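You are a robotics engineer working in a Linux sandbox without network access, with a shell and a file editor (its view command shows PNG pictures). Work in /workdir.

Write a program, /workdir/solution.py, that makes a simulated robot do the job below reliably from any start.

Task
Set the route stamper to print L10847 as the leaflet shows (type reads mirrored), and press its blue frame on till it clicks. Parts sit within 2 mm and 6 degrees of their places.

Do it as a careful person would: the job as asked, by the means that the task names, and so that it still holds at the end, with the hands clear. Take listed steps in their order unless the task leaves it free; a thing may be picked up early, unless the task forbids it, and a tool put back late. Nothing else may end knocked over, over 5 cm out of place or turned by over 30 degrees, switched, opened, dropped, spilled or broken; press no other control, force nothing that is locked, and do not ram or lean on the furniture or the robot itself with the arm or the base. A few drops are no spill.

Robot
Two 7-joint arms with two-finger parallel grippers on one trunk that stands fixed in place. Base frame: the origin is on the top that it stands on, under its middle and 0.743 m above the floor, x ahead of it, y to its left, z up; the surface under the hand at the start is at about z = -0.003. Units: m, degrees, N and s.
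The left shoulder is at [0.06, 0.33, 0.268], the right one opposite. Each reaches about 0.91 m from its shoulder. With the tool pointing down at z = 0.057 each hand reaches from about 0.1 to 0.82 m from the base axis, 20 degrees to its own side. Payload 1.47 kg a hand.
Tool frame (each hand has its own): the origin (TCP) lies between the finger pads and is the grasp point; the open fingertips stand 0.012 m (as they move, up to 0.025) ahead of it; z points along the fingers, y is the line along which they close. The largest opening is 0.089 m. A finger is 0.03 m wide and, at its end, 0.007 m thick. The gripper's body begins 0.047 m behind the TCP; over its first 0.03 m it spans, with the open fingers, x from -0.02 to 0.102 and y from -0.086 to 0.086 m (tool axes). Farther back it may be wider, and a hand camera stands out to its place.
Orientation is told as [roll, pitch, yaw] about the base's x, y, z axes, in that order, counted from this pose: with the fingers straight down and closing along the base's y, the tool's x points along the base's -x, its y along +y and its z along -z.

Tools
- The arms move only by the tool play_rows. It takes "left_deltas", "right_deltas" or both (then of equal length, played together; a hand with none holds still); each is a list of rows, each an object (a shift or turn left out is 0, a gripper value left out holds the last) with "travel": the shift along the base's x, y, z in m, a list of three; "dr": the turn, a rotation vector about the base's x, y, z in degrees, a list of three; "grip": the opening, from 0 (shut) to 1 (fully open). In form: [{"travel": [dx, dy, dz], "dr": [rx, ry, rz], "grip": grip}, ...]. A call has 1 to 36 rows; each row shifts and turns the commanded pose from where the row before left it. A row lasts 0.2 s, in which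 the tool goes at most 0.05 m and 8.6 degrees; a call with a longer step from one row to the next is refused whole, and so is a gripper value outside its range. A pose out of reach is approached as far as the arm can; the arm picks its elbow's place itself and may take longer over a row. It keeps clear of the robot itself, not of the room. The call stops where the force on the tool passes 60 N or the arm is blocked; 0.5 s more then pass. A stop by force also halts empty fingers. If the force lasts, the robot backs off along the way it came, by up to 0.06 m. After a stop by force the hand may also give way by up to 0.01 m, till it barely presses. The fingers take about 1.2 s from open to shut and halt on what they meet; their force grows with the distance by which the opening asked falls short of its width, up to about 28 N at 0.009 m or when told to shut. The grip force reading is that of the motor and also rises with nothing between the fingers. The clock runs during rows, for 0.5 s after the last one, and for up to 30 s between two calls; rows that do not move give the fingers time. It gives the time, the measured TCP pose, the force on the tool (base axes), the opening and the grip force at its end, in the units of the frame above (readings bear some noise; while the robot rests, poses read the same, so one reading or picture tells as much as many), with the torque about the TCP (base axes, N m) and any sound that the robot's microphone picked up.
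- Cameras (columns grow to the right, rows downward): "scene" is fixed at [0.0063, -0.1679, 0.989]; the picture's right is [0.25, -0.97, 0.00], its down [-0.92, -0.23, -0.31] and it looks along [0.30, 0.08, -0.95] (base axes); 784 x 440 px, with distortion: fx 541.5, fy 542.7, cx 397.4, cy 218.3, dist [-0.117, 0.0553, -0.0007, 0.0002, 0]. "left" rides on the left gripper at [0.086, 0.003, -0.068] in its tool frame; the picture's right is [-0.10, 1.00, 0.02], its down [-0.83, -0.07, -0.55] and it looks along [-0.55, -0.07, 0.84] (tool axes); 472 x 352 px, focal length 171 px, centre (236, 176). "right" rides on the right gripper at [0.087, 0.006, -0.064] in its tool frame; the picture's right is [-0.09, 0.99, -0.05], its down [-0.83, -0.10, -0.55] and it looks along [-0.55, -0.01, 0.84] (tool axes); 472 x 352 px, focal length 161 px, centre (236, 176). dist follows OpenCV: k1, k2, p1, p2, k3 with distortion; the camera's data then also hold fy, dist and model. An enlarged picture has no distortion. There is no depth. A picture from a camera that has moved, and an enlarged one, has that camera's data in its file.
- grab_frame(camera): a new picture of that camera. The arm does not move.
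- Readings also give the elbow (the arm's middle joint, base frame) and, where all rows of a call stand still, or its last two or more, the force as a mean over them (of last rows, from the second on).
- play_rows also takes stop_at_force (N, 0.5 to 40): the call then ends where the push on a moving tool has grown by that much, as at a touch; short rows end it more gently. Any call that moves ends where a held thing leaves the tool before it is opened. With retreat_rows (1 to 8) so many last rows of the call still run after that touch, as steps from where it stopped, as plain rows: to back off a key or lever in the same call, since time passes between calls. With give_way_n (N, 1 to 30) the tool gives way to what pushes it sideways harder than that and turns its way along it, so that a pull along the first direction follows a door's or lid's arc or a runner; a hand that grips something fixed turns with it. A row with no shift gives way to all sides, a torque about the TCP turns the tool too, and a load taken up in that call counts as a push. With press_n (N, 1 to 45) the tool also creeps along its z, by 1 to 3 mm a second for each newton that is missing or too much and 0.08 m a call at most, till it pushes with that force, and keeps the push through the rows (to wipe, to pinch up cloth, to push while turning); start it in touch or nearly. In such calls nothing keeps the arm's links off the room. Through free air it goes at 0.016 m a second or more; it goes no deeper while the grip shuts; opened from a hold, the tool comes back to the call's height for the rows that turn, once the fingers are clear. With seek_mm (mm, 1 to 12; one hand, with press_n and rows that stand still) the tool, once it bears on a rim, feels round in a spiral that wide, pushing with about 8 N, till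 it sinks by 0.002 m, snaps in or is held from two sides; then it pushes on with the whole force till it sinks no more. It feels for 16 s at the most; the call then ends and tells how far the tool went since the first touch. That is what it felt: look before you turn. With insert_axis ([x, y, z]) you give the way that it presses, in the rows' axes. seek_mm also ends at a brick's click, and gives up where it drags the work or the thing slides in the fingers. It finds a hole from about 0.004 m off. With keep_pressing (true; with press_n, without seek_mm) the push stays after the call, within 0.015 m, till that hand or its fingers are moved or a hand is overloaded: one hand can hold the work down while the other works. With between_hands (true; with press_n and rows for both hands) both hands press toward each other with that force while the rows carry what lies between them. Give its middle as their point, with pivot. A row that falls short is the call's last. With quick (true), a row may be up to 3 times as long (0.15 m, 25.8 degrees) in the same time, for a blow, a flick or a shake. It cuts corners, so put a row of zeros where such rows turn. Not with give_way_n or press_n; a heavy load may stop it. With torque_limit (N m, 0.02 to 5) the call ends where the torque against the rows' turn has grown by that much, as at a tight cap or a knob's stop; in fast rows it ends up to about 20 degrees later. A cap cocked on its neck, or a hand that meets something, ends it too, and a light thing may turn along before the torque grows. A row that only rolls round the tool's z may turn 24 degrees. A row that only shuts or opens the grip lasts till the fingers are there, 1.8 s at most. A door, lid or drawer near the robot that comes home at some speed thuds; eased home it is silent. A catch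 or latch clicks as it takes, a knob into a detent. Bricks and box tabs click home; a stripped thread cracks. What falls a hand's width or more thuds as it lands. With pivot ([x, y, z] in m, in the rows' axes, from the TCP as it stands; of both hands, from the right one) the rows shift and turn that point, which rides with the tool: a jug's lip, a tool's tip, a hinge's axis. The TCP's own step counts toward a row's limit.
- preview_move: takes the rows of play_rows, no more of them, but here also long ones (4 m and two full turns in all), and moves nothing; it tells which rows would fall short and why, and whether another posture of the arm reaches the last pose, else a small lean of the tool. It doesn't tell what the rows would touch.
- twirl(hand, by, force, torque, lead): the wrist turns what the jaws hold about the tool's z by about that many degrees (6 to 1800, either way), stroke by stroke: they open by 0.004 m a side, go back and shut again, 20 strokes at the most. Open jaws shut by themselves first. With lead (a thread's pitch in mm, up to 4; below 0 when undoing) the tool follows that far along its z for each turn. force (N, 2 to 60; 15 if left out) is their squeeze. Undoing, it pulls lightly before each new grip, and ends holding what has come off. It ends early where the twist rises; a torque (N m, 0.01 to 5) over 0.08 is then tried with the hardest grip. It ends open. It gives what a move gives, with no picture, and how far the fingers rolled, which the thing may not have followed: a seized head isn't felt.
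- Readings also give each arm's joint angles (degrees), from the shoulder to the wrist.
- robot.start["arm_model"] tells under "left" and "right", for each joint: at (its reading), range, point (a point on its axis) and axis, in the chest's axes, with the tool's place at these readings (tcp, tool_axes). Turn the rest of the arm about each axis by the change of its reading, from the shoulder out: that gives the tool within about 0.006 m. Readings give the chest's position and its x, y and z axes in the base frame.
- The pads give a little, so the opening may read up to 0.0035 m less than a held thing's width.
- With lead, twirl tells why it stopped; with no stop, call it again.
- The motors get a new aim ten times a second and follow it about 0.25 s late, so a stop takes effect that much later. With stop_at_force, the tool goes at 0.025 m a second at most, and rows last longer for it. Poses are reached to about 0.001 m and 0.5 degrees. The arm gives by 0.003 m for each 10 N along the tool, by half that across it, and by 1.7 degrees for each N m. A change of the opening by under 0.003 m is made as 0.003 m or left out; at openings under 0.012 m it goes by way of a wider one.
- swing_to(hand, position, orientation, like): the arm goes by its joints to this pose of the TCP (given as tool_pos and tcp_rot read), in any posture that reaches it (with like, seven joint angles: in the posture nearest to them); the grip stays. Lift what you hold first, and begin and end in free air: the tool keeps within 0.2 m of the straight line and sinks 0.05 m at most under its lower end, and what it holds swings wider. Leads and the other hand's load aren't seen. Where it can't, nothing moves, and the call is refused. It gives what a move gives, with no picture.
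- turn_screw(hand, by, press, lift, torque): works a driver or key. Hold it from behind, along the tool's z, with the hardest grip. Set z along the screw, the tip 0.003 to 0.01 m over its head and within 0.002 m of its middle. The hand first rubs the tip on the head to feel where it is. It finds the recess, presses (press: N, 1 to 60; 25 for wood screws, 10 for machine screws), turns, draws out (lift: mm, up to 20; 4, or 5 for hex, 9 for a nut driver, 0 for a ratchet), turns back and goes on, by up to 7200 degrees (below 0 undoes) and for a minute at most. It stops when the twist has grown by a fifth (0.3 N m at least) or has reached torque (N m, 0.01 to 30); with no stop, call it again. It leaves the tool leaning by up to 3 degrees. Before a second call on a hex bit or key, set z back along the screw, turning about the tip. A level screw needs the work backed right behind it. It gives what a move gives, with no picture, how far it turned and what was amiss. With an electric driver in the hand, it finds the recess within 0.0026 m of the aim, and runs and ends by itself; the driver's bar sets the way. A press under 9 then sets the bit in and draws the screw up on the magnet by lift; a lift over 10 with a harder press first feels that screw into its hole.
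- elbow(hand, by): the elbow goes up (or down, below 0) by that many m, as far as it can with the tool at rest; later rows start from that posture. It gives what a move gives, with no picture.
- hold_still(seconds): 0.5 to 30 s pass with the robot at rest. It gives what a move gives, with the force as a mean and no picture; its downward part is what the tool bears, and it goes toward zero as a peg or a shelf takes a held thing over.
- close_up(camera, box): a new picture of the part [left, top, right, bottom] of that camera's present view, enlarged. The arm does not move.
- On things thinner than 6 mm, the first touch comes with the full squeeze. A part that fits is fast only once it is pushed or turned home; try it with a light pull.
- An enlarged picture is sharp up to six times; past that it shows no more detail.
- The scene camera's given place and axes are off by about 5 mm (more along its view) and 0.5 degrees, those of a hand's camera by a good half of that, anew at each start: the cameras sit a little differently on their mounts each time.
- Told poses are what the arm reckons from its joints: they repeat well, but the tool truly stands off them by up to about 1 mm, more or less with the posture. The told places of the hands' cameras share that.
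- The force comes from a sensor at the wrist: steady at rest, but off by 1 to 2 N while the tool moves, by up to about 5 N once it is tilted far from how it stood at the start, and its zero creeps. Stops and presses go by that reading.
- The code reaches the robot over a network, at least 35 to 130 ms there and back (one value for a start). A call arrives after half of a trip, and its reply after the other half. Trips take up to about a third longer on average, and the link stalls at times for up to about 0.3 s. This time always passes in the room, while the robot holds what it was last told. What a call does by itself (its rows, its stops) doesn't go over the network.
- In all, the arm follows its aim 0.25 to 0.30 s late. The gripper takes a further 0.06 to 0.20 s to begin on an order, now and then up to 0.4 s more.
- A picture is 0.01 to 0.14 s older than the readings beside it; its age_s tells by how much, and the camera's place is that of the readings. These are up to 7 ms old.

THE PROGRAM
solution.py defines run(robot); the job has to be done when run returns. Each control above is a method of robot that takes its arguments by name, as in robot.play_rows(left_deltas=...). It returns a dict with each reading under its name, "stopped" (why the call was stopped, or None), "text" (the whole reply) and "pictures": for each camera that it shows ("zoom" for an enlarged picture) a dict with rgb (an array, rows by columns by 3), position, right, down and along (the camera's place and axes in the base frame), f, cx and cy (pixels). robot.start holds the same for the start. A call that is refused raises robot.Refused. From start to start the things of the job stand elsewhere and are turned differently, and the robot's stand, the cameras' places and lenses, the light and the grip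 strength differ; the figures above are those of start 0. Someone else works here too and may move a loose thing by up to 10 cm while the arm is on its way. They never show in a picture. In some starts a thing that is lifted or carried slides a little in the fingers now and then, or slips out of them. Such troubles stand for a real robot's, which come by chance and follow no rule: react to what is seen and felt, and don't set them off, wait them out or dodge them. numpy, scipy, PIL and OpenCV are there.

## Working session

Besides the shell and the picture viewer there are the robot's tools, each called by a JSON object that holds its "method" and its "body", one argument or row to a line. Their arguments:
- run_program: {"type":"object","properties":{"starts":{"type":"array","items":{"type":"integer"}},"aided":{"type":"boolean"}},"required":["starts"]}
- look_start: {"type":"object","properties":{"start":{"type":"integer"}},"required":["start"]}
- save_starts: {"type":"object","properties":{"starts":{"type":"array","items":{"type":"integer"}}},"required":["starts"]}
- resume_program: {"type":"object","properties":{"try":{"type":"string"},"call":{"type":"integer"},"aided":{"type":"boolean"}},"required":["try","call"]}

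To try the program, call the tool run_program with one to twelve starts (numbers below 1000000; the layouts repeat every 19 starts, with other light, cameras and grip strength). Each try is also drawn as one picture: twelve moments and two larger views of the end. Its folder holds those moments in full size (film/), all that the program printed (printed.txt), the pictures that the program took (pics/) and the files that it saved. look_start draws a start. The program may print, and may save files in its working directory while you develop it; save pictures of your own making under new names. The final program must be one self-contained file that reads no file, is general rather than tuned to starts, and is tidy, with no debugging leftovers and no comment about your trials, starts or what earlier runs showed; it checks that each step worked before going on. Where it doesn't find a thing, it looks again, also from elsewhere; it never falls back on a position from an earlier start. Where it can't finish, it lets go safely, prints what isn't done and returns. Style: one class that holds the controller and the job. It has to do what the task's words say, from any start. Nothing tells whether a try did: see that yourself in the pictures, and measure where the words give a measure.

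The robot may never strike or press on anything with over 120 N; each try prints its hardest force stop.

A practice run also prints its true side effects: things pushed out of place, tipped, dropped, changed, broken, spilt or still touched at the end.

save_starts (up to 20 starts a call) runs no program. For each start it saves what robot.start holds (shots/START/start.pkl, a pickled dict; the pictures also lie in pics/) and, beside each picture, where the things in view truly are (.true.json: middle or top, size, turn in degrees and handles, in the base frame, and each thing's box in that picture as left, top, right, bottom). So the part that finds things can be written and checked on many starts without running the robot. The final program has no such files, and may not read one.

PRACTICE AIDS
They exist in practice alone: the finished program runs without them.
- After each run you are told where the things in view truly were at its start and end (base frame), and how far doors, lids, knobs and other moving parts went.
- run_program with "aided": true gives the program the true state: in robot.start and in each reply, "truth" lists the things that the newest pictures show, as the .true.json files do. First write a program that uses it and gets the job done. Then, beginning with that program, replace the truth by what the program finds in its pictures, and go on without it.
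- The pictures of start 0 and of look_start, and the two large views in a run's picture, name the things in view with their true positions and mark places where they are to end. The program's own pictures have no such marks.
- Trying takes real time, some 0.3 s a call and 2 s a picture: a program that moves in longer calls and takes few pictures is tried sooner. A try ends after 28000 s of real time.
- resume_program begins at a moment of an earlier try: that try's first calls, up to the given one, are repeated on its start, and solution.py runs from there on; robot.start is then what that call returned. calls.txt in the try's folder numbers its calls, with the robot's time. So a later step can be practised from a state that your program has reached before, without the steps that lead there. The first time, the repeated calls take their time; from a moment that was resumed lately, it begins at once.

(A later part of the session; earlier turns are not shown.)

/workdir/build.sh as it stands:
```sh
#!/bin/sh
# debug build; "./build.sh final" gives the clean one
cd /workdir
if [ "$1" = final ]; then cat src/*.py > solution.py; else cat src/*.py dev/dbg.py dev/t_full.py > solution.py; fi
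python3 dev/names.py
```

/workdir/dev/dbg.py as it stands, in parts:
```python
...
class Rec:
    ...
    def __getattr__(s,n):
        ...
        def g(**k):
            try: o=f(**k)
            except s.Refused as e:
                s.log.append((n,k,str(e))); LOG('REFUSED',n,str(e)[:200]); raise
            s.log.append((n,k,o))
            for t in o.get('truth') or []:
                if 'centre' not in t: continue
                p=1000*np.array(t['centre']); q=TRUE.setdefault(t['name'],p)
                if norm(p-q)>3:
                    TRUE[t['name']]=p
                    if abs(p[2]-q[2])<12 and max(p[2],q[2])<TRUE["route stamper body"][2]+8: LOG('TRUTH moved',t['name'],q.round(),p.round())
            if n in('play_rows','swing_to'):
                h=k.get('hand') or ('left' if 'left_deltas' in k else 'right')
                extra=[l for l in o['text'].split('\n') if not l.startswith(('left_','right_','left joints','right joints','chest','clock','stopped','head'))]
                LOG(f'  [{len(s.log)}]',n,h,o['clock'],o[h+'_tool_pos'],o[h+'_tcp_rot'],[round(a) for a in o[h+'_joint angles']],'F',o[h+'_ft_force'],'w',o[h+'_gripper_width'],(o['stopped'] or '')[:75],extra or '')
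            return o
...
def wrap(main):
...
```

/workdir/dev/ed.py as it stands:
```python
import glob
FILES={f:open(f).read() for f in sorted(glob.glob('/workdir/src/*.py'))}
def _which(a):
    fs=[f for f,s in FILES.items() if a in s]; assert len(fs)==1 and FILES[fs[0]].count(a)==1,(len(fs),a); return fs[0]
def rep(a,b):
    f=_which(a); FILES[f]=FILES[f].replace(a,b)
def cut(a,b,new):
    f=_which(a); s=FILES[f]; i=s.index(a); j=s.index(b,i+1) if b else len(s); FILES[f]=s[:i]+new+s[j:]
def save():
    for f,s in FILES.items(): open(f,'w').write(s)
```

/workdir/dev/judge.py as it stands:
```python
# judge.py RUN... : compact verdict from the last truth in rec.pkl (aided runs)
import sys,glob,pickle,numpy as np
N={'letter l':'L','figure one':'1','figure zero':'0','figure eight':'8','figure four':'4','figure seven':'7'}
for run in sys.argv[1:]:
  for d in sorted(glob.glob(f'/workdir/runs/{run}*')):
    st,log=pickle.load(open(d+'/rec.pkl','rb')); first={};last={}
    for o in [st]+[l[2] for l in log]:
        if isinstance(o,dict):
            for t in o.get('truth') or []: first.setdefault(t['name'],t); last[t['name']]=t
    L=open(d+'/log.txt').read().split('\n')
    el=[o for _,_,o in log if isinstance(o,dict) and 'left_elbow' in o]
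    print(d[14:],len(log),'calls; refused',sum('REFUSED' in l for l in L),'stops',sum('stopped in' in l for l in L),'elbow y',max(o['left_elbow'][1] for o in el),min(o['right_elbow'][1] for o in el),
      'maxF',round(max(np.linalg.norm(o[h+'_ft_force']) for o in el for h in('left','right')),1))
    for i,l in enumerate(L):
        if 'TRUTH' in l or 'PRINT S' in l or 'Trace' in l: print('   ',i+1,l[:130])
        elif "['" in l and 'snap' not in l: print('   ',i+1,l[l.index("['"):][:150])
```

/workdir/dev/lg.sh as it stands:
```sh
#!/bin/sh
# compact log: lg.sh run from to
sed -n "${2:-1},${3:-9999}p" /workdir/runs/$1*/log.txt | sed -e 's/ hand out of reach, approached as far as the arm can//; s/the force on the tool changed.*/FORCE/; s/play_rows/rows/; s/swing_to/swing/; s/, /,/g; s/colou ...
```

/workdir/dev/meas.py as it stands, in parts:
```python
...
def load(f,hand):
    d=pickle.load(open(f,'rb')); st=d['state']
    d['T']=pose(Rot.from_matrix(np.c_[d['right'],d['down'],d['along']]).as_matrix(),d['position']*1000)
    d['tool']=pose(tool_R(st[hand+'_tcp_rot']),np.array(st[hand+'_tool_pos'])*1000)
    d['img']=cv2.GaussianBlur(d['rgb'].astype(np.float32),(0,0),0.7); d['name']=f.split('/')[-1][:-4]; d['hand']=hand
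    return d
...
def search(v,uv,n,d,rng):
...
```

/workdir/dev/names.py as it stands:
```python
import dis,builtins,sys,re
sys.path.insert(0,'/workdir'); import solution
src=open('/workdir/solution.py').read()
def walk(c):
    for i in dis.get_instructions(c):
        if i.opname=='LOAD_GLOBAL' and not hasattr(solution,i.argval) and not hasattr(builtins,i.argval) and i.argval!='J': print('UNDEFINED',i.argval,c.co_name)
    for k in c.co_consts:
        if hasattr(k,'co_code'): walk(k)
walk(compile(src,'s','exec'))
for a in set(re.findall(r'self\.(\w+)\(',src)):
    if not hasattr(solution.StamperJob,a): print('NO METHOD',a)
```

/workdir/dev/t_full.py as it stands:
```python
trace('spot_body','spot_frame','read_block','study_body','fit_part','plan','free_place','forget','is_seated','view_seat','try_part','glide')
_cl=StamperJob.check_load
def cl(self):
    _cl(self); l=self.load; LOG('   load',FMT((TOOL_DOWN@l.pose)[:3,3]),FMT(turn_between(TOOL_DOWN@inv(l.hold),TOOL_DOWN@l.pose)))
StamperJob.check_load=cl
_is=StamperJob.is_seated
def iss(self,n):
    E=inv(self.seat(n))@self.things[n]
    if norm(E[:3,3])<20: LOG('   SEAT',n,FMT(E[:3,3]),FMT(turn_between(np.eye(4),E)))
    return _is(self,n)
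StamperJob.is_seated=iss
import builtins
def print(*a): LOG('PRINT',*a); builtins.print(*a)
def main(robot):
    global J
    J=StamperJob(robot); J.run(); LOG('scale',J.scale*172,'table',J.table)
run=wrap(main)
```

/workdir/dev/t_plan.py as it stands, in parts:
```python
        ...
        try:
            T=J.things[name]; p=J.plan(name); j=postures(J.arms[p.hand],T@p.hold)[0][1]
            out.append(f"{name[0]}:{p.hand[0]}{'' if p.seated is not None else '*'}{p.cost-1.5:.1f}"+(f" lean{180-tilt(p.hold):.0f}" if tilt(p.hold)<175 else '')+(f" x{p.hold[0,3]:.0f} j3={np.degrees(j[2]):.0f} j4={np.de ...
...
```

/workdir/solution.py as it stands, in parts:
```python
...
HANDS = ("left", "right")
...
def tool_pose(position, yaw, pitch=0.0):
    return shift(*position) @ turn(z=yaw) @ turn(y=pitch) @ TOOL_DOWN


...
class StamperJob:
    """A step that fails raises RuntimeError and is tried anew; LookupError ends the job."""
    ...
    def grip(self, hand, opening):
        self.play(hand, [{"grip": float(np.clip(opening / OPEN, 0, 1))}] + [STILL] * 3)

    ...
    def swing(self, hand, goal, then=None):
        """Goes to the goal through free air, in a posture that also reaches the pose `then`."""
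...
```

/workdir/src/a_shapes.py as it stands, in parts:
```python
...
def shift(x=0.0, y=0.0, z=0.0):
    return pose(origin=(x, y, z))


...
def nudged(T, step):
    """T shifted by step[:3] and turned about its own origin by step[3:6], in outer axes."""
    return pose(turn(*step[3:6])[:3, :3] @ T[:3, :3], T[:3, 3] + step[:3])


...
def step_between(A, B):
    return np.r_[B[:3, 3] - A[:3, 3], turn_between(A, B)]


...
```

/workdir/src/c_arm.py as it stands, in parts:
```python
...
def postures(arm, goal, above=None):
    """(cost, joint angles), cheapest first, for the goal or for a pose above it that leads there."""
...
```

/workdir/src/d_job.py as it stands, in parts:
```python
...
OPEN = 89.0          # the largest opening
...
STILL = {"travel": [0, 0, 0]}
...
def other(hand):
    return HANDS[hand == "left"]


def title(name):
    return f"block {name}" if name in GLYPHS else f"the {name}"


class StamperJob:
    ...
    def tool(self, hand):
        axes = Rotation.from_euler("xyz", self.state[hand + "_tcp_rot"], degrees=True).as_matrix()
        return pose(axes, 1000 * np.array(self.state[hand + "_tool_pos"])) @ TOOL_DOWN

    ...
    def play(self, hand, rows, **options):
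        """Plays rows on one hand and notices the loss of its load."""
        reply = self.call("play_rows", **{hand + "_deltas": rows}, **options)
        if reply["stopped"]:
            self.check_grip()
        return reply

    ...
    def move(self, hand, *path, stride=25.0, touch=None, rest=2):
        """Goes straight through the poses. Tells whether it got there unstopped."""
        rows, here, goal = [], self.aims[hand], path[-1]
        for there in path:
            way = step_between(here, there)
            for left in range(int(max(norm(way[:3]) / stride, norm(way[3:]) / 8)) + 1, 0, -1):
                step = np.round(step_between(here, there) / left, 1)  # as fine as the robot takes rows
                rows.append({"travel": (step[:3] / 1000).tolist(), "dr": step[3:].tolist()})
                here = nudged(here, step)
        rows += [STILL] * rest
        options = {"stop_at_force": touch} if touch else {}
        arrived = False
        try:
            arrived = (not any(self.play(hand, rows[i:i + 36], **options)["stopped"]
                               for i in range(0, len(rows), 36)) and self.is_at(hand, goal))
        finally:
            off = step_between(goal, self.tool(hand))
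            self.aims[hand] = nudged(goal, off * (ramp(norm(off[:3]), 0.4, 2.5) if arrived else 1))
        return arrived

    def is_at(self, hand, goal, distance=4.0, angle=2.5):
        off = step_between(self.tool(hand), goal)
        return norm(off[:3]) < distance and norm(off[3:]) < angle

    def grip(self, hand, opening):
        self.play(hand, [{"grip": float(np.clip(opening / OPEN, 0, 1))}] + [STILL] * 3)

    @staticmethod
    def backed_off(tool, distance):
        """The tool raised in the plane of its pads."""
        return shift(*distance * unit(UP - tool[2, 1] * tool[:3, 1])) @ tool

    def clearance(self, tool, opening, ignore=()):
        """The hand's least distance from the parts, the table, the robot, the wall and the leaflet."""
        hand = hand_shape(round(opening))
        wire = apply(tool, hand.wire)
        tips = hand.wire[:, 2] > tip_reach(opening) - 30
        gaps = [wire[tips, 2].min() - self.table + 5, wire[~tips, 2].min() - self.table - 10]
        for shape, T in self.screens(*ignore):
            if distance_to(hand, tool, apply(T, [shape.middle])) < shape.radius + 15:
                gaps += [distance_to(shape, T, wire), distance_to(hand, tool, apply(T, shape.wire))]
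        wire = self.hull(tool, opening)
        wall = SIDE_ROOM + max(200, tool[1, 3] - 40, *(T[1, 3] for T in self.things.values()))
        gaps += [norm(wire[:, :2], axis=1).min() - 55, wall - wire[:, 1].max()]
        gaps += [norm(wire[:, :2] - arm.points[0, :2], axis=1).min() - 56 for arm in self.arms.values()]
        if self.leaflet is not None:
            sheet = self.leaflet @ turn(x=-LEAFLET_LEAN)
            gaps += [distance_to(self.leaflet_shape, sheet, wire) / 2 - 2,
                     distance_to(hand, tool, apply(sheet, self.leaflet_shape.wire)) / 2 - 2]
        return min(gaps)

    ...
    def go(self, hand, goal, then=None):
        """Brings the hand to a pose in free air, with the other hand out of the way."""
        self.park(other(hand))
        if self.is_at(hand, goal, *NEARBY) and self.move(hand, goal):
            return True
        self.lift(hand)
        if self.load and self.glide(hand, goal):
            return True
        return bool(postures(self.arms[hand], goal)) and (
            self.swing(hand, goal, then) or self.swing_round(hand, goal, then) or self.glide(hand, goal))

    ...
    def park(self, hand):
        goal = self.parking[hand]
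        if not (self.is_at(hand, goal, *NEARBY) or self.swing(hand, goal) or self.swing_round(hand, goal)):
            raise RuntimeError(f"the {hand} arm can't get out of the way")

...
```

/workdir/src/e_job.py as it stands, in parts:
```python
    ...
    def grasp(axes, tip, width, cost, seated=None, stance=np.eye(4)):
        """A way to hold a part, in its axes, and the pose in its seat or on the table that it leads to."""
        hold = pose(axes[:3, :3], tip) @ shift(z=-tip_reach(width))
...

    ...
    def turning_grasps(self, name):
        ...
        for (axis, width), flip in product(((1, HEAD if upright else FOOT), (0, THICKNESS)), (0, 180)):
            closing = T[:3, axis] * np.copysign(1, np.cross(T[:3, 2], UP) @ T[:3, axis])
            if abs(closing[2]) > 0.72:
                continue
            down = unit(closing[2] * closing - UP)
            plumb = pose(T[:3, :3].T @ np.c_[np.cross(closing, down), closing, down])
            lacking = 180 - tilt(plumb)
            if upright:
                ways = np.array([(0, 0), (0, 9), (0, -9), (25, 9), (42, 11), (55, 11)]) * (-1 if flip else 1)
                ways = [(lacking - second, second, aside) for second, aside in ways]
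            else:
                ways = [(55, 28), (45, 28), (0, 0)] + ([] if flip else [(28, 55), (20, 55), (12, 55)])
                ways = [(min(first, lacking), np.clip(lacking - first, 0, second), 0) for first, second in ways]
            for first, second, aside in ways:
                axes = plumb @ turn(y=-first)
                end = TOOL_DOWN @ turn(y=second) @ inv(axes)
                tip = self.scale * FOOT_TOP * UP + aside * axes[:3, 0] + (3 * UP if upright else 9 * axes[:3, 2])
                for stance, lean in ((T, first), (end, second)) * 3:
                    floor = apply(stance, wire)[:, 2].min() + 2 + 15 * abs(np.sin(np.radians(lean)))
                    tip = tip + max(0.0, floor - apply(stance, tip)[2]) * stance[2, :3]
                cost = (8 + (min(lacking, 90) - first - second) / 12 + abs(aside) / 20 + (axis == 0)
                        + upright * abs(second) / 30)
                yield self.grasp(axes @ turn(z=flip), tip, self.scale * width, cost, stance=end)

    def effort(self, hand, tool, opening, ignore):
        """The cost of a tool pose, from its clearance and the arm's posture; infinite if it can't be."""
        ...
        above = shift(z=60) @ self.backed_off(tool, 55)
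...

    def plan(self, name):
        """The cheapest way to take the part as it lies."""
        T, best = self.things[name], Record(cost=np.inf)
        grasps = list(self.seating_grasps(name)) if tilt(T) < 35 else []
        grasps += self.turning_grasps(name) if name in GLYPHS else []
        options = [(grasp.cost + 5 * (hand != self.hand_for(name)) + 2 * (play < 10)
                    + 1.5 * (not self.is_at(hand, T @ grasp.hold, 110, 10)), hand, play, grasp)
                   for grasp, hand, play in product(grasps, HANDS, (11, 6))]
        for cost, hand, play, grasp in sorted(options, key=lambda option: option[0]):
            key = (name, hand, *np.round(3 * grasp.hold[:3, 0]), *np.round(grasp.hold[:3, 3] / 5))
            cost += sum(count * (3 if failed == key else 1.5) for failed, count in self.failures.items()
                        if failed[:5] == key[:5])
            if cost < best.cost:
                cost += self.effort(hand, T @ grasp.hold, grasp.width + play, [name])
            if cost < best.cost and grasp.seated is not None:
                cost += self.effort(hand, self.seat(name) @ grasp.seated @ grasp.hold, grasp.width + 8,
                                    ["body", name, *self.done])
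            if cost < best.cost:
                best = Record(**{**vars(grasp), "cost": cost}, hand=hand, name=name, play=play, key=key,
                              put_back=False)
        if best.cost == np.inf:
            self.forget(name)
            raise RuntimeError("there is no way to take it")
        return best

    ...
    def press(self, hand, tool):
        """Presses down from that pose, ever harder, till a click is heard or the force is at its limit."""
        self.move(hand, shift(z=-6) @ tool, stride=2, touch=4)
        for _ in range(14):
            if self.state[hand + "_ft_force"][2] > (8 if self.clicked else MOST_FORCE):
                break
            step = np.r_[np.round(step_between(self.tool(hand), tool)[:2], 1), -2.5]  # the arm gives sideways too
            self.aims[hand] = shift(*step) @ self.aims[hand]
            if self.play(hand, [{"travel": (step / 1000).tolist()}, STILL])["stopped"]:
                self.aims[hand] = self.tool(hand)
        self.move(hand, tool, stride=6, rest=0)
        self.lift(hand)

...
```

```bash
cd /workdir && cat > /tmp/e.py <<'E'
exec(open('/workdir/dev/ed.py').read())
rep('.min() - 56 for arm','.min() - 48 for arm')
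rep('''        return bool(postures(self.arms[hand], goal)) and (''','''        return bool(postures(self.arms[hand], goal if then is None else then)) and (''')
rep('''    def plan(self, name):
        """The cheapest way to take the part as it lies."""''','''    def cheapest(self, name, barred):
        """The cheapest way to take the part as it lies, but for the barred ones."""''')
rep('''            if cost < best.cost:
                cost += self.effort(hand, T @ grasp.hold''','''            if (key, play) in barred:
                continue
            if cost < best.cost:
                cost += self.effort(hand, T @ grasp.hold''')
rep('''    @staticmethod
    def hand_for(name):''','''    def plan(self, name):
        """The cheapest way to take the part in which the robot keeps clear of itself."""
        barred = []
        while True:
            plan = self.cheapest(name, barred)
            self.park(other(plan.hand))
            step = step_between(self.aims[plan.hand], self.things[name] @ plan.hold)
            rows = [{**row_for(step), "grip": (plan.width + plan.play + 4) / OPEN}]
            reply = self.robot.preview_move(**{plan.hand + "_deltas": rows})
            if reply["every row is in reach"] or "another posture" in reply["text"]:
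                return plan
            barred.append((plan.key, plan.play))

    @staticmethod
    def hand_for(name):''')
rep('''rows.append({"travel": (step[:3] / 1000).tolist(), "dr": step[3:].tolist()})''','''rows.append(row_for(step))''')
rep('''def title(name):''','''def row_for(step):
    return {"travel": (step[:3] / 1000).tolist(), "dr": step[3:].tolist()}


def title(name):''')
rep('''            step = np.r_[np.round(step_between(self.tool(hand), tool)[:2], 1), -2.5]  # the arm gives sideways too
            self.aims[hand] = shift(*step) @ self.aims[hand]
            if self.play(hand, [{"travel": (step / 1000).tolist()}, STILL])["stopped"]:''','''            drift = np.round(step_between(tool, self.tool(hand))[:2], 1)  # the arm gives sideways too
            step = -np.r_[drift, 2.5, 0, 0, 0]
            self.aims[hand] = nudged(self.aims[hand], step)
            if self.play(hand, [row_for(step), STILL])["stopped"]:''')
rep('(25, 9), (42, 11), (55, 11)]','(25, 9), (42, 11), (42, 4), (55, 6)]')
rep('''+ abs(aside) / 20 + (axis == 0)
                        + upright * abs(second) / 30)''','''+ (axis == 0)
                        + upright * (abs(second) / 30 + abs(aside - second / 4) / 20))''')
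save()
E
python3 /tmp/e.py && ./build.sh && sed -i 's/J.plan(name)/J.cheapest(name,[])/' dev/t_plan.py && python3 dev/t_plan.py 6 2; python3 - <<'E'
import pickle
st,log=pickle.load(open('/workdir/runs/022_start6/rec.pkl','rb'))
s=set()
for n,k,o in log:
    if n=='preview_move':
        key=tuple((a,type(b).__name__) for a,b in o.items())
        if key not in s: s.add(key); print({a:(b if a!='truth' else '') for a,b in o.items()})
E
```

```text
6 L:l*12.7 lean55 | 1:r5.5 | 0:l5.3 | 8:r8.1 | 4:r5.1 | 7:r5.3 | f:r0.4 x0 j3=0 j4=160 3 s
2 L:l0.6 | 1:l3.3 | 0:l3.1 | 8:l4.5 | 4:l2.1 | 7:l0.9 | f:l8.9 lean26 x-10 j3=0 j4=86 5 s
{'stopped': None, 'text': "left hand would fall short: row 1 (row 1: the arm would meet the robot's body; short by 0.234 m and 108.0 degrees; no clear posture reaches the last pose from here)", 'left hand would fall short': "row 1 (row 1: the arm would meet the robot's body; short by 0.234 m and 108.0 degrees; no clear posture reaches the last pose from here)", 'truth': '', 'pictures': {}}
{'stopped': None, 'text': 'every row is in reach', 'every row is in reach': '', 'truth': '', 'pictures': {}}
{'stopped': None, 'text': 'right hand would fall short: row 1 (row 1: the arm would meet the other arm; short by 0.176 m and 12.0 degrees; no clear posture reaches the last pose from here)', 'right hand would fall short': 'row 1 (row 1: the arm would meet the other arm; short by 0.176 m and 12.0 degrees; no clear posture reaches the last pose from here)', 'truth': '', 'pictures': {}}
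```

```bash
cd /workdir && cat > /tmp/e.py <<'E'
exec(open('/workdir/dev/ed.py').read())
rep('''            reply = self.robot.preview_move(**{plan.hand + "_deltas": rows})
            if reply["every row is in reach"] or "another posture" in reply["text"]:''','''            verdict = self.robot.preview_move(**{plan.hand + "_deltas": rows})["text"]
            if "fall short" not in verdict or "another posture" in verdict:''')
save()
E
python3 /tmp/e.py && sed -i "s/'fit_part','plan',/'fit_part','cheapest','plan',/" dev/dbg.py && ./build.sh
```

```text
(no output)
```

{"method": "run_program", "body": {
  "starts": [6,9,10,11],
  "aided": true
}}

```text
start 6: the program ran to its end; ended at 768 s after 657 calls; force stops 0; side effects: none; picture: runs/023_start6/film.png
truly, at the start (base frame, m): route stamper body middle [0.285, -0.046, 0.018], turned 82.0 degrees; figure four type block middle [0.236, 0.263, 0.02], turned -59.0 degrees; figure zero type block middle [0.091, 0.099, 0.012], turned 127.0 degrees; figure seven type block middle [0.176, 0.254, 0.02], turned 54.0 degrees; figure one type block middle [0.031, 0.198, 0.012], turned 14.0 degrees; letter l type block middle [0.108, 0.236, 0.02], turned -86.0 degrees; figure eight type block middle [0.216, 0.31, 0.012], turned 63.0 degrees; blue locking frame middle [0.371, -0.258, 0.014], turned 66.0 degrees; route stamper leaflet middle [0.445, 0.195, 0.13], turned -62.0 degrees; figure six type block middle [0.221, 0.138, 0.02], turned -68.0 degrees; figure three type block middle [0.259, 0.215, 0.02], turned -65.0 degrees; type board middle [0.198, 0.186, 0.002], turned -65.0 degrees; letter h type block middle [0.138, 0.157, 0.02], turned -65.0 degrees; frame rest middle [0.389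, -0.257, 0.006], turned -46.0 degrees
truly, at the end (base frame, m): route stamper body middle [0.245, -0.102, 0.018], turned 81.0 degrees; figure four type block middle [0.25, -0.071, 0.034], turned -99.0 degrees; figure zero type block middle [0.243, -0.112, 0.034], turned -98.0 degrees; figure seven type block middle [0.253, -0.05, 0.034], turned -99.0 degrees; figure one type block middle [0.24, -0.133, 0.034], turned -99.0 degrees; letter l type block middle [0.236, -0.154, 0.034], turned -99.0 degrees; figure eight type block middle [0.246, -0.092, 0.034], turned -98.0 degrees; blue locking frame middle [0.245, -0.102, 0.037], turned 81.0 degrees; frame rest middle [0.389, -0.257, 0.006], turned -46.0 degrees; figure six type block middle [0.221, 0.138, 0.02], turned -68.0 degrees; letter h type block middle [0.138, 0.157, 0.02], turned -65.0 degrees; route stamper leaflet middle [0.445, 0.195, 0.13], turned -62.0 degrees; type board middle [0.198, 0.186, 0.002], turned -65.0 degrees; figure three type block middle [0.26, 0.214, 0.02], turned -67.0 degrees
Setback with block L: the fingers did not close on it as they should.
Setback with block 4: it slipped out of the fingers.
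Setback with block 7: the arm does not get there.
Setback with block 7: the arm does not get there.
The stamper is set to print L10847 and its frame has clicked on.

start 9: the program ran to its end; ended at 432 s after 406 calls; force stops 0; side effects: none; picture: runs/023_start9/film.png
truly, at the start (base frame, m): route stamper body middle [0.289, -0.097, 0.021], turned -89.0 degrees; figure four type block middle [0.253, 0.159, 0.022], turned -47.0 degrees; figure zero type block middle [0.32, 0.039, 0.022], turned -93.0 degrees; figure seven type block middle [0.176, 0.208, 0.014], turned -90.0 degrees; figure one type block middle [0.334, 0.178, 0.022], turned -75.0 degrees; letter l type block middle [0.389, 0.074, 0.022], turned -8.0 degrees; figure eight type block middle [0.206, 0.019, 0.022], turned 112.0 degrees; blue locking frame middle [0.366, -0.32, 0.019], turned -62.0 degrees; figure three type block middle [0.367, 0.131, 0.022], turned -79.0 degrees; figure six type block middle [0.305, 0.063, 0.022], turned -82.0 degrees; type board middle [0.295, 0.116, 0.003], turned -79.0 degrees; route stamper leaflet middle [0.558, -0.014, 0.132], turned -78.0 degrees; letter h type block middle [0.223, 0.102, 0.022], turned -79.0 degrees; frame rest middle [0.354, -0.326, 0.007], turned -96.0 degrees
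truly, at the end (base frame, m): route stamper body middle [0.289, -0.1, 0.021], turned -89.0 degrees; figure four type block middle [0.288, -0.067, 0.038], turned -89.0 degrees; figure zero type block middle [0.289, -0.111, 0.038], turned 91.0 degrees; figure seven type block middle [0.289, -0.045, 0.038], turned -89.0 degrees; figure one type block middle [0.29, -0.133, 0.038], turned 91.0 degrees; letter l type block middle [0.29, -0.155, 0.038], turned -89.0 degrees; figure eight type block middle [0.289, -0.089, 0.038], turned -90.0 degrees; blue locking frame middle [0.289, -0.1, 0.041], turned 90.0 degrees; figure six type block middle [0.305, 0.063, 0.022], turned -82.0 degrees; letter h type block middle [0.223, 0.102, 0.022], turned -79.0 degrees; type board middle [0.295, 0.116, 0.003], turned -79.0 degrees; route stamper leaflet middle [0.558, -0.014, 0.132], turned -78.0 degrees; figure three type block middle [0.367, 0.131, 0.022], turned -79.0 degrees; frame rest middle [0.354, -0.326, 0.007], turned -96.0 degrees
Setback with block 7: the arm does not get there.
Setback with block 7: the arm does not get there.
Setback with block 7: the arm does not get there.
Setback with block 7: the arm does not get there.
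Setback with block 7: the arm does not get there.
The stamper is set to print L10847 and its frame has clicked on.

start 10: the program ran to its end; ended at 274 s after 251 calls; force stops 0; side effects: none; picture: runs/023_start10/film.png
truly, at the start (base frame, m): route stamper body middle [0.305, -0.079, 0.019], turned 93.0 degrees; figure four type block middle [0.337, 0.13, 0.019], turned 65.0 degrees; figure zero type block middle [0.378, 0.22, 0.019], turned 22.0 degrees; figure seven type block middle [0.243, 0.048, 0.011], turned 27.0 degrees; figure one type block middle [0.293, 0.1, 0.019], turned -71.0 degrees; letter l type block middle [0.336, 0.211, 0.019], turned 27.0 degrees; figure eight type block middle [0.424, 0.037, 0.011], turned 89.0 degrees; blue locking frame middle [0.357, -0.36, 0.018], turned -83.0 degrees; route stamper leaflet middle [0.615, -0.027, 0.129], turned -76.0 degrees; figure three type block middle [0.415, 0.154, 0.019], turned -83.0 degrees; figure six type block middle [0.356, 0.091, 0.019], turned -86.0 degrees; type board middle [0.349, 0.146, 0.0], turned -83.0 degrees; letter h type block middle [0.282, 0.137, 0.019], turned -83.0 degrees; frame rest middle [0.357, -0.36, 0.004], turned -83.0 degrees
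truly, at the end (base frame, m): route stamper body middle [0.309, -0.078, 0.019], turned 93.0 degrees; figure four type block middle [0.308, -0.044, 0.035], turned -87.0 degrees; figure zero type block middle [0.309, -0.089, 0.035], turned 93.0 degrees; figure seven type block middle [0.306, -0.022, 0.035], turned -87.0 degrees; figure one type block middle [0.311, -0.112, 0.035], turned 93.0 degrees; letter l type block middle [0.312, -0.134, 0.035], turned -87.0 degrees; figure eight type block middle [0.308, -0.067, 0.035], turned -87.0 degrees; blue locking frame middle [0.309, -0.078, 0.039], turned 93.0 degrees; figure six type block middle [0.356, 0.091, 0.019], turned -86.0 degrees; letter h type block middle [0.282, 0.137, 0.019], turned -83.0 degrees; type board middle [0.349, 0.146, 0.0], turned -83.0 degrees; figure three type block middle [0.415, 0.154, 0.019], turned -83.0 degrees; route stamper leaflet middle [0.615, -0.027, 0.129], turned -76.0 degrees; frame rest middle [0.357, -0.36, 0.004], turned -83.0 degrees
The stamper is set to print L10847 and its frame has clicked on.

start 11: the program ran to its end; ended at 164 s after 200 calls; force stops 0; side effects: none; picture: runs/023_start11/film.png
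truly, at the start (base frame, m): route stamper body middle [0.356, -0.125, 0.024], turned 42.0 degrees; figure four type block middle [0.242, 0.137, 0.024], turned -164.0 degrees; figure zero type block middle [0.342, 0.13, 0.024], turned -160.0 degrees; figure seven type block middle [0.373, 0.155, 0.024], turned 19.0 degrees; figure one type block middle [0.458, 0.058, 0.024], turned -16.0 degrees; letter l type block middle [0.261, 0.186, 0.024], turned 25.0 degrees; figure eight type block middle [0.455, 0.232, 0.01], turned 89.0 degrees; blue locking frame middle [0.337, -0.354, 0.021], turned -99.0 degrees; figure three type block middle [0.42, 0.122, 0.024], turned -88.0 degrees; type board middle [0.348, 0.12, 0.004], turned -88.0 degrees; figure six type block middle [0.349, 0.066, 0.024], turned -91.0 degrees; letter h type block middle [0.275, 0.118, 0.024], turned -88.0 degrees; route stamper leaflet middle [0.589, -0.049, 0.132], turned -89.0 degrees; frame rest middle [0.337, -0.354, 0.008], turned -99.0 degrees
truly, at the end (base frame, m): route stamper body middle [0.356, -0.125, 0.024], turned 42.0 degrees; figure four type block middle [0.242, 0.137, 0.024], turned -164.0 degrees; figure zero type block middle [0.347, -0.133, 0.041], turned -137.0 degrees; figure seven type block middle [0.373, 0.155, 0.024], turned 19.0 degrees; figure one type block middle [0.33, -0.149, 0.041], turned -138.0 degrees; letter l type block middle [0.312, -0.165, 0.041], turned -138.0 degrees; figure eight type block middle [0.455, 0.232, 0.01], turned 89.0 degrees; blue locking frame middle [0.337, -0.354, 0.021], turned -99.0 degrees; frame rest middle [0.337, -0.354, 0.008], turned -99.0 degrees; figure six type block middle [0.349, 0.066, 0.024], turned -91.0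 degrees; route stamper leaflet middle [0.589, -0.049, 0.132], turned -89.0 degrees; small orange t-shirt middle [0.592, -0.553, 0.036], its own corners (two of the hem, then the upper outer ends) [[0.588, -0.58, 0.001], [0.569, -0.526, 0.002], [0.552, -0.473, 0.008], [0.663, -0.578, 0.001]], the middle of its top edge [0.579, -0.537, 0.054], 16% lying open; letter h type block middle [0.275, 0.118, 0.024], turned -88.0 degrees; type board middle [0.348, 0.12, 0.004], turned -88.0 degrees
Stopped: block 8 is not to be found. Not set: block 8, block 4, block 7, the frame.
```

```bash
cd /workdir && python3 dev/judge.py 023 | sed 's/ hand out of reach, approached as far as the arm can//' | cut -c1-130; n=$(grep -n "^try_part 0" runs/023_start11/log.txt | cut -d: -f1); W=100 dev/lg.sh 023_start11 $n | grep -v "^ fit" | head -50
```

```text
023_start10 251 calls; refused 0 stops 2 elbow y 0.4169 -0.367 maxF 13.0
    416 TRUTH moved route stamper body [305. -79.  19.] [309. -77.  19.]
023_start11 200 calls; refused 0 stops 0 elbow y 0.4492 -0.263 maxF 0.9
    179 PRINT Stopped: block 8 is not to be found. Not set: block 8, block 4, block 7, the frame.
023_start6 657 calls; refused 14 stops 4 elbow y 0.5429 -0.414 maxF 13.8
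    54 PRINT Setback with block L: the fingers did not close on it as they should.
    91 TRUTH moved letter l type block [211.  20.  21.] [212.  19.  12.]
    102 TRUTH moved route stamper body [285. -46.  18.] [ 244. -102.   18.]
    230 TRUTH moved figure one type block [240.  49.  21.] [240.  49.  12.]
    232 TRUTH moved figure one type block [240.  49.  12.] [237.  50.  14.]
    416 PRINT Setback with block 4: it slipped out of the fingers.
    476 ['right: row 1 (row 1: the arm would meet the other arm; short by 0.021 m and 0.0 degrees)']
    482 ['right: row 1 (row 1: the arm would meet the other arm; short by 0.021 m and 0.0 degrees)']
    483 ['right: row 1 (row 1: the arm would meet the other arm; short by 0.021 m and 0.0 degrees)']
    485 PRINT Setback with block 7: the arm does not get there.
    491 ['right: row 2 (row 2: the arm would meet the other arm; short by 0.024 m and 0.0 degrees)']
    500 ['right: row 2 (row 2: the arm would meet the other arm; short by 0.024 m and 0.0 degrees)']
    501 ['right: row 1 (row 1: the arm would meet the other arm; short by 0.022 m and 0.0 degrees)']
    503 PRINT Setback with block 7: the arm does not get there.
    568 ['the left forearm leant on something, up to 13 N']
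    569 TRUTH moved figure seven type block [242.  48.  22.] [244.  48.  13.]
    570 ['the left forearm leant on something, up to 29 N']
    571 ['the left forearm leant on something, up to 39 N', 'hardest press of base, trunk or arm so far: 36 N']
    572 ['hardest press of base, trunk or arm so far: 36 N']
    573 ['hardest press of base, trunk or arm so far: 36 N']
    576 ['hardest press of base, trunk or arm so far: 36 N']
    577 ['hardest press of base, trunk or arm so far: 36 N']
    580 ['hardest press of base, trunk or arm so far: 36 N']
    581 ['hardest press of base, trunk or arm so far: 36 N']
    591 ['hardest press of base, trunk or arm so far: 36 N']
    592 ['hardest press of base, trunk or arm so far: 36 N']
    593 ['hardest press of base, trunk or arm so far: 36 N']
    599 ['hardest press of base, trunk or arm so far: 36 N']
    600 ['hardest press of base, trunk or arm so far: 36 N']
    601 ['hardest press of base, trunk or arm so far: 36 N']
    608 ['hardest press of base, trunk or arm so far: 36 N']
    614 ['hardest press of base, trunk or arm so far: 36 N']
    615 ['hardest press of base, trunk or arm so far: 36 N']
    616 ['hardest press of base, trunk or arm so far: 36 N']
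    617 ['hardest press of base, trunk or arm so far: 36 N']
    626 ['hardest press of base, trunk or arm so far: 36 N']
    627 ['hardest press of base, trunk or arm so far: 36 N']
    628 ['hardest press of base, trunk or arm so far: 36 N']
    629 ['hardest press of base, trunk or arm so far: 36 N']
    673 ['hardest press of base, trunk or arm so far: 36 N']
    674 ['hardest press of base, trunk or arm so far: 36 N']
    682 ['hardest press of base, trunk or arm so far: 36 N']
    683 ['hardest press of base, trunk or arm so far: 36 N']
    691 ['hardest press of base, trunk or arm so far: 36 N']
    692 ['hardest press of base, trunk or arm so far: 36 N']
    693 ['hardest press of base, trunk or arm so far: 36 N']
    699 ['hardest press of base, trunk or arm so far: 36 N']
    700 ['hardest press of base, trunk or arm so far: 36 N']
    701 ['hardest press of base, trunk or arm so far: 36 N']
    703 ['hardest press of base, trunk or arm so far: 36 N']
    709 ['hardest press of base, trunk or arm so far: 36 N']
    710 ['hardest press of base, trunk or arm so far: 36 N']
    711 ['hardest press of base, trunk or arm so far: 36 N']
    712 ['hardest press of base, trunk or arm so far: 36 N']
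    720 ['hardest press of base, trunk or arm so far: 36 N']
    721 ['hardest press of base, trunk or arm so far: 36 N']
    722 ['hardest press of base, trunk or arm so far: 36 N']
    723 ['hardest press of base, trunk or arm so far: 36 N']
    724 ['hardest press of base, trunk or arm so far: 36 N']
    726 ['hardest press of base, trunk or arm so far: 36 N']
    727 ['hardest press of base, trunk or arm so far: 36 N']
    730 ['hardest press of base, trunk or arm so far: 36 N']
023_start9 406 calls; refused 61 stops 1 elbow y 0.4 -0.3951 maxF 9.0
    280 ['right: row 3 (row 3: the arm would meet the other arm; short by 0.023 m and 0.0 degrees)']
    290 ['right: row 3 (row 3: the arm would meet the other arm; short by 0.023 m and 0.0 degrees)']
    291 ['right: row 1 (row 1: the arm would meet the other arm; short by 0.023 m and 0.0 degrees)']
    293 PRINT Setback with block 7: the arm does not get there.
    303 ['right: row 2 (row 2: the arm would meet the other arm; short by 0.005 m and 0.0 degrees)']
    312 ['right: row 2 (row 2: the arm would meet the other arm; short by 0.005 m and 0.0 degrees)']
    313 ['right: row 1 (row 1: the arm would meet the other arm; short by 0.022 m and 0.0 degrees)']
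    315 PRINT Setback with block 7: the arm does not get there.
    325 ['right: row 2 (row 2: the arm would meet the other arm; short by 0.006 m and 0.0 degrees)']
    334 ['right: row 2 (row 2: the arm would meet the other arm; short by 0.006 m and 0.0 degrees)']
    335 ['right: row 1 (row 1: the arm would meet the other arm; short by 0.022 m and 0.0 degrees)']
    337 PRINT Setback with block 7: the arm does not get there.
    347 ['right: row 2 (row 2: the arm would meet the other arm; short by 0.006 m and 0.0 degrees)']
    356 ['right: row 2 (row 2: the arm would meet the other arm; short by 0.006 m and 0.0 degrees)']
    357 ['right: row 1 (row 1: the arm would meet the other arm; short by 0.022 m and 0.0 degrees)']
    359 PRINT Setback with block 7: the arm does not get there.
    369 ['right: row 2 (row 2: the arm would meet the other arm; short by 0.005 m and 0.0 degrees)']
    378 ['right: row 2 (row 2: the arm would meet the other arm; short by 0.005 m and 0.0 degrees)']
    379 ['right: row 1 (row 1: the arm would meet the other arm; short by 0.022 m and 0.0 degrees)']
    381 PRINT Setback with block 7: the arm does not get there.
    409 TRUTH moved figure seven type block [120. 139.  25.] [120. 139.  15.]
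    445 TRUTH moved figure seven type block [150.  20.  24.] [150.  20.  14.]
try_part 0 -> True
 [112] rows left 111.4 [0.3509,-0.1296,0.1488] [0.0,0.2,-137.6] [47,19,12,106,-5,55,104] F [-0.2,0.3
 [113] swing left 116.8 [0.3167,0.157,0.271] [0.0,8.2,31.5] [3,-32,20,136,17,80,-132] F [-0.1,-0.4,0
 [119] swing left 122.2 [0.3315,0.2191,0.257] [-0.2,-17.1,-108.2] [10,-35,0,144,17,74,76] F [-0.4,-0
read_block -> None
 [126] swing left 126.5 [0.4304,0.2321,0.1528] [-0.2,-27.0,58.5] [27,-11,0,145,-36,50,-70] F [-0.1,0
 [132] swing left 129.0 [0.4217,0.2526,0.1529] [0.1,-27.0,8.4] [14,-26,-1,164,-32,19,-131] F [0.0,-0
read_block -> None
 [139] swing left 132.9 [0.3632,0.0829,0.2572] [0.0,-17.0,141.8] [34,-2,5,112,0,86,1] F [-0.4,-0.1,0
 [146] swing left 137.5 [0.2215,0.1716,0.2566] [-0.1,-16.9,-18.2] [27,-74,18,163,13,73,-165] F [-0.1
 [152] swing left 139.3 [0.2094,0.204,0.271] [-0.1,8.0,22.8] [4,-59,18,150,20,94,-144] F [0.1,0.0,0.
 [158] swing left 142.0 [0.3223,-0.0818,0.2712] [0.0,7.9,9.7] [46,5,8,104,7,75,-118] F [-0.5,0.0,0.0
 [164] swing left 147.3 [0.3589,-0.0281,0.2581] [0.0,-17.0,-130.2] [38,-2,4,116,19,67,85] F [-0.3,-0
 [170] swing left 149.7 [0.3677,-0.2485,0.2572] [-0.1,-17.1,-139.1] [55,36,2,63,16,79,94] F [-0.6,-0
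 [176] swing left 152.9 [0.2441,0.1242,0.2572] [-0.1,-16.9,133.0] [25,-26,20,134,7,88,-7] F [-0.4,0.
 [182] swing left 155.7 [0.3376,-0.1666,0.2564] [0.1,-17.3,119.7] [60,38,1,57,0,102,1] F [-0.4,-0.1,
 [188] swing left 160.1 [0.2385,-0.0315,0.2577] [0.0,-17.1,-40.1] [47,-27,19,142,2,48,-157] F [-0.3,
 [195] swing left 163.1 [0.2484,-0.2314,0.2569] [-0.2,-17.0,-48.9] [71,11,3,103,-10,50,-150] F [-0.1
PRINT Stopped: block 8 is not to be found. Not set: block 8,block 4,block 7,the frame.
scale 180.06920693926108 table -0.3631623201552614
```

```bash
cd /workdir && sed -i "s/'stopped','head'))/'stopped','head','hardest'))/" dev/dbg.py && sed -i "s/ and 'snap' not in l:/ and 'snap' not in l and \"['hardest\" not in l:/; s/l\[l.index(\"\['\"):\]\[:150\]/l[l.index(\"['\"):].replace(' hand out of reach, approached as far as the arm can','')[:90]/" dev/judge.py && W=150 dev/lg.sh 023_start6 464 580 | grep -v "^fit\|^ fit\|read_block\|forget" | uniq -c | cut -c6- | sed 's/\[.hardest.*//'
```

```text
 1  SEAT 4 [-0.79,0.59,0.54] [0.0,-0.02,0.14]
 1 is_seated 4 -> True
 1 try_part 4 -> True
 1 plan 7 -> {hold:(-0.0,-0.0,39.8) yaw -90.0 tilt 180.0 width:17.61 cost:15.70 hand:right name:7}
 1  [430] rows right 517.3 [0.2499,-0.0655,0.1458] [0.1,0.2,-98.7] [60,-22,-6,153,-3,49,-25] F [-0.2,-0.1,-0.3] w 0.0312 
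 3 REFUSED swing it found no way there; nothing moved
 1  [434] rows right 518.9 [0.2495,-0.0649,0.215] [0.0,0.2,-98.6] [62,-28,-7,145,-4,62,-24] F [0.4,-0.2,-0.2] w 0.0312 
 1  [435] swing right 522.5 [0.175,0.2543,0.2157] [-0.1,-0.4,144.1] [78,25,2,86,0,69,115] F [0.0,0.7,0.1] w 0.0312 
 1  [436] rows right 523.4 [0.1748,0.2543,0.2155] [-0.1,-0.4,144.1] [78,25,2,86,0,69,115] F [0.2,0.4,-0.3] w 0.0312 ['right: row 1 (row 1: the arm would 
 1  [437] swing right 526.7 [0.3297,-0.1651,0.3201] [0.0,0.0,-148.6] [5,-34,20,131,11,82,-12] F [-0.3,0.1,-0.1] w 0.0312 
 3 REFUSED swing it found no way there; nothing moved
 1  [441] swing right 530.5 [0.1742,0.2549,0.2151] [-0.2,-0.1,144.1] [78,25,1,86,0,69,115] F [0.0,0.1,-0.1] w 0.0312 
 1  [442] rows right 531.3 [0.1747,0.2546,0.2155] [-0.2,-0.2,144.1] [78,25,1,86,0,69,115] F [-0.2,0.1,0.1] w 0.0312 ['right: row 1 (row 1: the arm would 
 1  [443] rows right 532.2 [0.1747,0.2546,0.2155] [-0.2,-0.2,144.1] [78,25,1,86,0,69,115] F [-0.1,0.2,0.1] w 0.0312 ['right: row 1 (row 1: the arm would 
 1 glide right -> False
 1 PRINT Setback with block 7: the arm does not get there.
 1 plan 7 -> {hold:(-8.2,0.0,40.9) yaw 0.0 tilt 138.0 width:23.07 cost:16.62 hand:right name:7}
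 2 REFUSED swing it found no way there; nothing moved
 1  [461] rows right 545.7 [0.1746,0.2542,0.3064] [-0.3,-0.2,144.2] [78,24,2,72,-1,83,115] F [-0.2,-0.3,0.0] w 0.0312 
 1  [462] swing right 547.6 [0.1698,0.2476,0.3097] [-0.2,42.2,-125.9] [77,-1,5,120,-41,29,59] F [-0.5,-0.2,-0.4] w 0.0312 
 1  [463] rows right 548.7 [0.1702,0.247,0.2885] [-0.4,42.2,-126.2] [77,0,5,121,-44,27,63] F [0.0,0.0,0.0] w 0.0312 ['right: row 2 (row 2: the arm would 
 1  [464] swing right 551.0 [0.3304,-0.1653,0.3196] [-0.1,0.1,-148.4] [5,-34,19,131,11,82,-12] F [0.1,0.1,0.1] w 0.0312 
 6 REFUSED swing it found no way there; nothing moved
 1  [471] swing right 554.2 [0.1698,0.2474,0.3095] [-0.2,42.1,-126.4] [75,-1,8,120,-41,30,60] F [-0.3,0.3,-0.1] w 0.0312 
 1  [472] rows right 555.2 [0.1699,0.2468,0.2882] [-0.3,42.1,-126.4] [74,0,8,121,-44,27,63] F [-0.3,-0.4,-0.5] w 0.0312 ['right: row 2 (row 2: the arm wo
 1  [473] rows right 556.1 [0.1699,0.2468,0.2885] [-0.3,42.1,-126.4] [74,0,8,121,-44,27,63] F [-0.1,-0.4,-0.4] w 0.0312 ['right: row 1 (row 1: the arm wo
 1 glide right -> False
 1 PRINT Setback with block 7: the arm does not get there.
 1  [489] swing right 572.0 [0.2898,-0.5605,0.33] [0.1,0.2,-140.2] [-42,-30,-2,128,-1,82,-84] F [0.1,0.1,0.3] w 0.0312 
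 1 plan 7 -> {hold:(-0.0,-16.6,34.3) yaw 90.0 tilt 125.0 width:17.61 cost:16.77 hand:left name:7}
 1  [491] swing left 575.3 [0.1881,0.2439,0.1476] [-0.2,55.4,-36.3] [106,-10,-70,143,-6,96,-173] F [-0.3,0.6,0.1] w 0.0312 
 1  [492] rows left 577.0 [0.1884,0.2436,0.0898] [-0.2,55.3,-36.2] [142,-19,-108,145,-13,86,-166] F [-0.4,0.7,0.1] w 0.0312 
 1  [496] rows left 579.3 [0.1887,0.2439,0.1477] [-0.1,55.1,-36.1] [118,-25,-82,143,-13,98,-161] F [0.2,0.5,0.1] w 0.0312 
 1  [497] swing left 583.0 [0.3306,0.1645,0.3202] [0.1,-0.1,148.7] [5,-34,19,130,11,82,-11] F [-0.2,-0.1,-0.2] w 0.0312 
 1  [498] swing left 585.7 [0.33,0.3795,0.3298] [-0.1,-0.1,90.0] [-10,-40,0,135,0,86,-100] F [-0.2,-0.2,-0.1] w 0.0312 
 1 plan 7 -> {hold:(0.0,-16.6,34.3) yaw 90.0 tilt 125.0 width:17.61 cost:16.65 hand:left name:7}
 1  [514] swing left 599.1 [0.1882,0.245,0.1475] [-0.1,55.2,-35.9] [110,-13,-74,144,-7,96,-170] F [-0.2,0.7,-0.1] w 0.0312 
 1  [515] rows left 600.7 [0.1877,0.2445,0.0903] [-0.1,55.2,-35.8] [140,-19,-107,145,-12,86,-166] F [-0.6,0.3,-0.1] w 0.0312 
 1  [519] rows left 603.1 [0.1883,0.2448,0.1477] [0.0,54.9,-35.8] [117,-26,-81,143,-14,98,-160] F [-0.4,0.4,-0.1] w 0.0312 
 1  [520] swing left 606.8 [0.3302,0.1639,0.3201] [-0.1,0.0,148.6] [5,-34,20,131,11,82,-11] F [-0.2,-0.1,-0.1] w 0.0312 
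 1  [521] swing left 609.5 [0.3297,0.3797,0.3295] [-0.1,0.1,90.2] [-10,-40,0,135,0,86,-100] F [-0.2,-0.2,-0.1] w 0.0312 
 1 plan 7 -> {hold:(-0.0,-16.6,34.3) yaw 90.0 tilt 125.0 width:17.61 cost:16.64 hand:left name:7}
 1  [537] swing left 623.5 [0.1882,0.2449,0.1476] [0.2,55.0,-35.7] [109,-14,-74,144,-8,96,-170] F [-0.4,0.6,-0.1] w 0.0312 
 1  [538] rows left 625.2 [0.1881,0.2441,0.0901] [0.2,54.9,-35.7] [140,-18,-106,145,-12,86,-166] F [-0.4,0.5,-0.1] w 0.0312 
 1  [542] rows left 627.5 [0.1884,0.2443,0.1475] [0.2,54.7,-35.6] [117,-26,-81,143,-14,98,-160] F [-0.6,0.4,0.0] w 0.0312 
 1  [543] swing left 631.3 [0.3295,0.1644,0.3195] [0.0,0.1,148.6] [5,-34,20,131,11,82,-12] F [-0.2,-0.3,-0.3] w 0.0312 
 1  [544] swing left 633.9 [0.3293,0.3803,0.3298] [-0.1,0.3,90.1] [-10,-40,-1,135,0,86,-100] F [-0.1,-0.3,-0.1] w 0.0312 
 1 plan 7 -> {hold:(-0.0,-16.6,34.3) yaw 90.0 tilt 125.0 width:17.61 cost:16.65 hand:left name:7}
 1  [560] swing left 648.0 [0.1884,0.2448,0.1476] [-0.3,55.1,-36.2] [109,-14,-74,144,-8,96,-170] F [-0.2,0.4,-0.1] w 0.0312 
 1  [561] rows left 649.6 [0.188,0.2444,0.0904] [-0.3,55.0,-36.2] [140,-18,-106,145,-12,86,-166] F [-0.5,0.3,0.0] w 0.0312 
 1 is_seated 7 -> False
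 1  [565] rows left 651.6 [0.188,0.2444,0.0905] [-0.3,55.0,-36.2] [140,-18,-106,145,-12,86,-166] F [-0.5,0.4,0.0] w 0.0283 
 1  [566] rows left 652.8 [0.188,0.2444,0.0905] [-0.3,55.0,-36.2] [138,-20,-105,145,-14,87,-165] F [-0.4,0.3,0.0] w 0.0283 
 1  [567] rows left 656.5 [0.188,0.2451,0.0396] [-0.3,55.0,-36.2] [145,-36,-115,144,-26,83,-154] F [-0.4,0.4,-0.1] w 0.0283 
 1  [569] rows left 658.7 [0.1881,0.2451,0.0396] [-0.3,55.0,-36.2] [145,-36,-115,144,-26,83,-154] F [-0.4,0.4,0.2] w 0.0175 
 1  [570] rows left 660.2 [0.1881,0.2456,0.0981] [-0.3,55.0,-36.1] [131,-31,-98,145,-20,91,-156] F [-0.4,0.6,-0.6] w 0.0175 
 1 free_place -> (254.2,41.8,30.7) yaw 150.0 tilt 125.0
 1  [571] rows left 663.8 [0.254,0.0416,0.0981] [0.1,55.1,-29.7] [173,-57,-114,104,-18,100,-135] F [-0.2,0.8,-0.1] w 0.0175 
 1 glide left -> True
 1  [572] rows left 666.9 [0.2552,0.0411,0.0415] [0.2,54.8,-29.6] [174,-65,-116,103,-26,96,-133] F [-0.6,0.4,-0.1] w 0.0175 ['the left forearm leant on s
 1 TRUTH moved figure seven type block [242. 48. 22.] [244. 48. 13.]
 1  [573] rows left 669.1 [0.2571,0.0405,0.0332] [0.4,54.3,-29.4] [175,-66,-117,103,-27,96,-133] F [-0.5,0.5,-0.1] w 0.0175 ['the left forearm leant on s
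 1  [574] rows left 670.8 [0.2539,0.0419,0.0303] [0.0,54.9,-30.1] [175,-66,-117,103,-27,96,-133] F [-0.4,0.5,-0.2] w 0.026 ['the left forearm leant on so
 1  [575] rows left 672.2 [0.2531,0.0417,0.0883] [0.0,54.8,-30.1] [172,-61,-112,104,-22,100,-132] F [-0.2,0.3,0.0] w 0.026 
 1  [576] rows left 673.2 [0.2576,0.0402,0.0901] [0.5,54.5,-29.1] [172,-61,-112,103,-22,100,-132] F [-0.3,0.6,-0.1] w 0.026 
 1 try_part 7 -> False
 1  [577] rows left 674.5 [0.2576,0.0405,0.148] [0.6,54.4,-29.0] [170,-56,-108,102,-17,105,-131] F [-0.3,0.2,-0.1] w 0.026 
 1  [578] swing left 678.2 [0.2585,0.047,0.2698] [0.0,8.1,13.0] [28,-24,19,132,15,76,-126] F [-0.2,-0.1,-0.1] w 0.026 
 1 plan 7 -> {hold:(-6.0,0.0,39.8) yaw 180.0 tilt 180.0 width:23.07 cost:2.24 hand:left name:7}
 1  [586] swing left 681.2 [0.2418,0.0448,0.1455] [-0.6,0.3,59.8] [38,-20,20,151,9,48,-70] F [0.0,-0.3,-0.1] w 0.026 
```

```bash
cd /workdir && W=150 dev/lg.sh 023_start9 270 283 | grep -v "^fit\|^ fit\|read_block\|forget" | uniq -c | cut -c6-; cat > dev/t_probe.py <<'E'
import re
def ask(J,hand,tools,opening):
    here=J.aims[hand]; rows=[]
    for t in tools: rows.append({**row_for(step_between(here,t)),'grip':opening/89}); here=t
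    t=J.robot.preview_move(**{hand+'_deltas':rows})['text']
    m=re.search(r'\(row (\d+): ([^;]*);',t)
    return 'ok  ' if not m else f"{tools[int(m[1])-1][2,3]:.0f}{'A' if 'other arm' in m[2] else 'B' if 'body' in m[2] else 'j'}".ljust(4)
def main(robot):
    J=StamperJob(robot); J.table=-3
    for h in HANDS: J.park(h); J.grip(h,30)
    J.swing('right',tool_pose((300,-100,250),180))
    for pk in ((330,250,330,90),(330,380,330,90),(330,250,560,90),(300,200,600,150),(250,160,620,140),(360,330,560,180),(420,330,400,180)):
        ok=J.swing('left',tool_pose(pk[:3],pk[3])); out=[]
        for x,y in ((176,254),(176,208),(236,263),(300,330),(130,190)):
            out.append(' '.join(ask(J,'right',[tool_pose((250,50,215),yaw)]+[tool_pose((x,y,z),yaw) for z in (215,180,145,90,40)],30) for yaw in (144,-170,-90,-20)))
        builtins.print(pk,ok,np.round(J.state['left_joint angles']).astype(int),'\n   ',' | '.join(out))
import builtins
run=wrap(main)
E
cat src/*.py dev/dbg.py dev/t_probe.py > solution.py
```

```text
 1  [178] swing left 185.3 [0.3304,0.2498,0.3303] [-0.1,0.0,89.9] [-14,-42,21,133,14,87,-90] F [-0.2,0.3,-0.1] w 0.0324 
 1 plan 7 -> {hold:(-5.3,0.0,40.4) yaw 180.0 tilt 180.0 width:24.23 cost:6.66 hand:right name:7}
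 1  [180] rows right 187.7 [0.29,-0.5597,0.33] [0.2,-0.1,-140.0] [-42,-30,-2,128,-1,82,-84] F [0.3,-0.5,-0.2] w 0.0352 
 6 REFUSED swing it found no way there; nothing moved
 1  [187] swing right 192.1 [0.1759,0.2136,0.3085] [0.5,0.2,-90.0] [78,15,0,85,-1,80,-12] F [0.1,-0.3,-0.3] w 0.0352 
 1  [188] rows right 193.3 [0.1761,0.2134,0.2639] [0.5,0.2,-90.0] [77,15,1,92,-1,73,-12] F [0.0,-0.2,-0.3] w 0.0352 ['right: row 3 (row 3: the arm would 
 1  [189] swing right 195.7 [0.3302,-0.1655,0.3202] [0.0,-0.1,-148.4] [5,-34,19,130,11,82,-12] F [0.5,0.0,0.1] w 0.0352 
 2 REFUSED swing it found no way there; nothing moved
```

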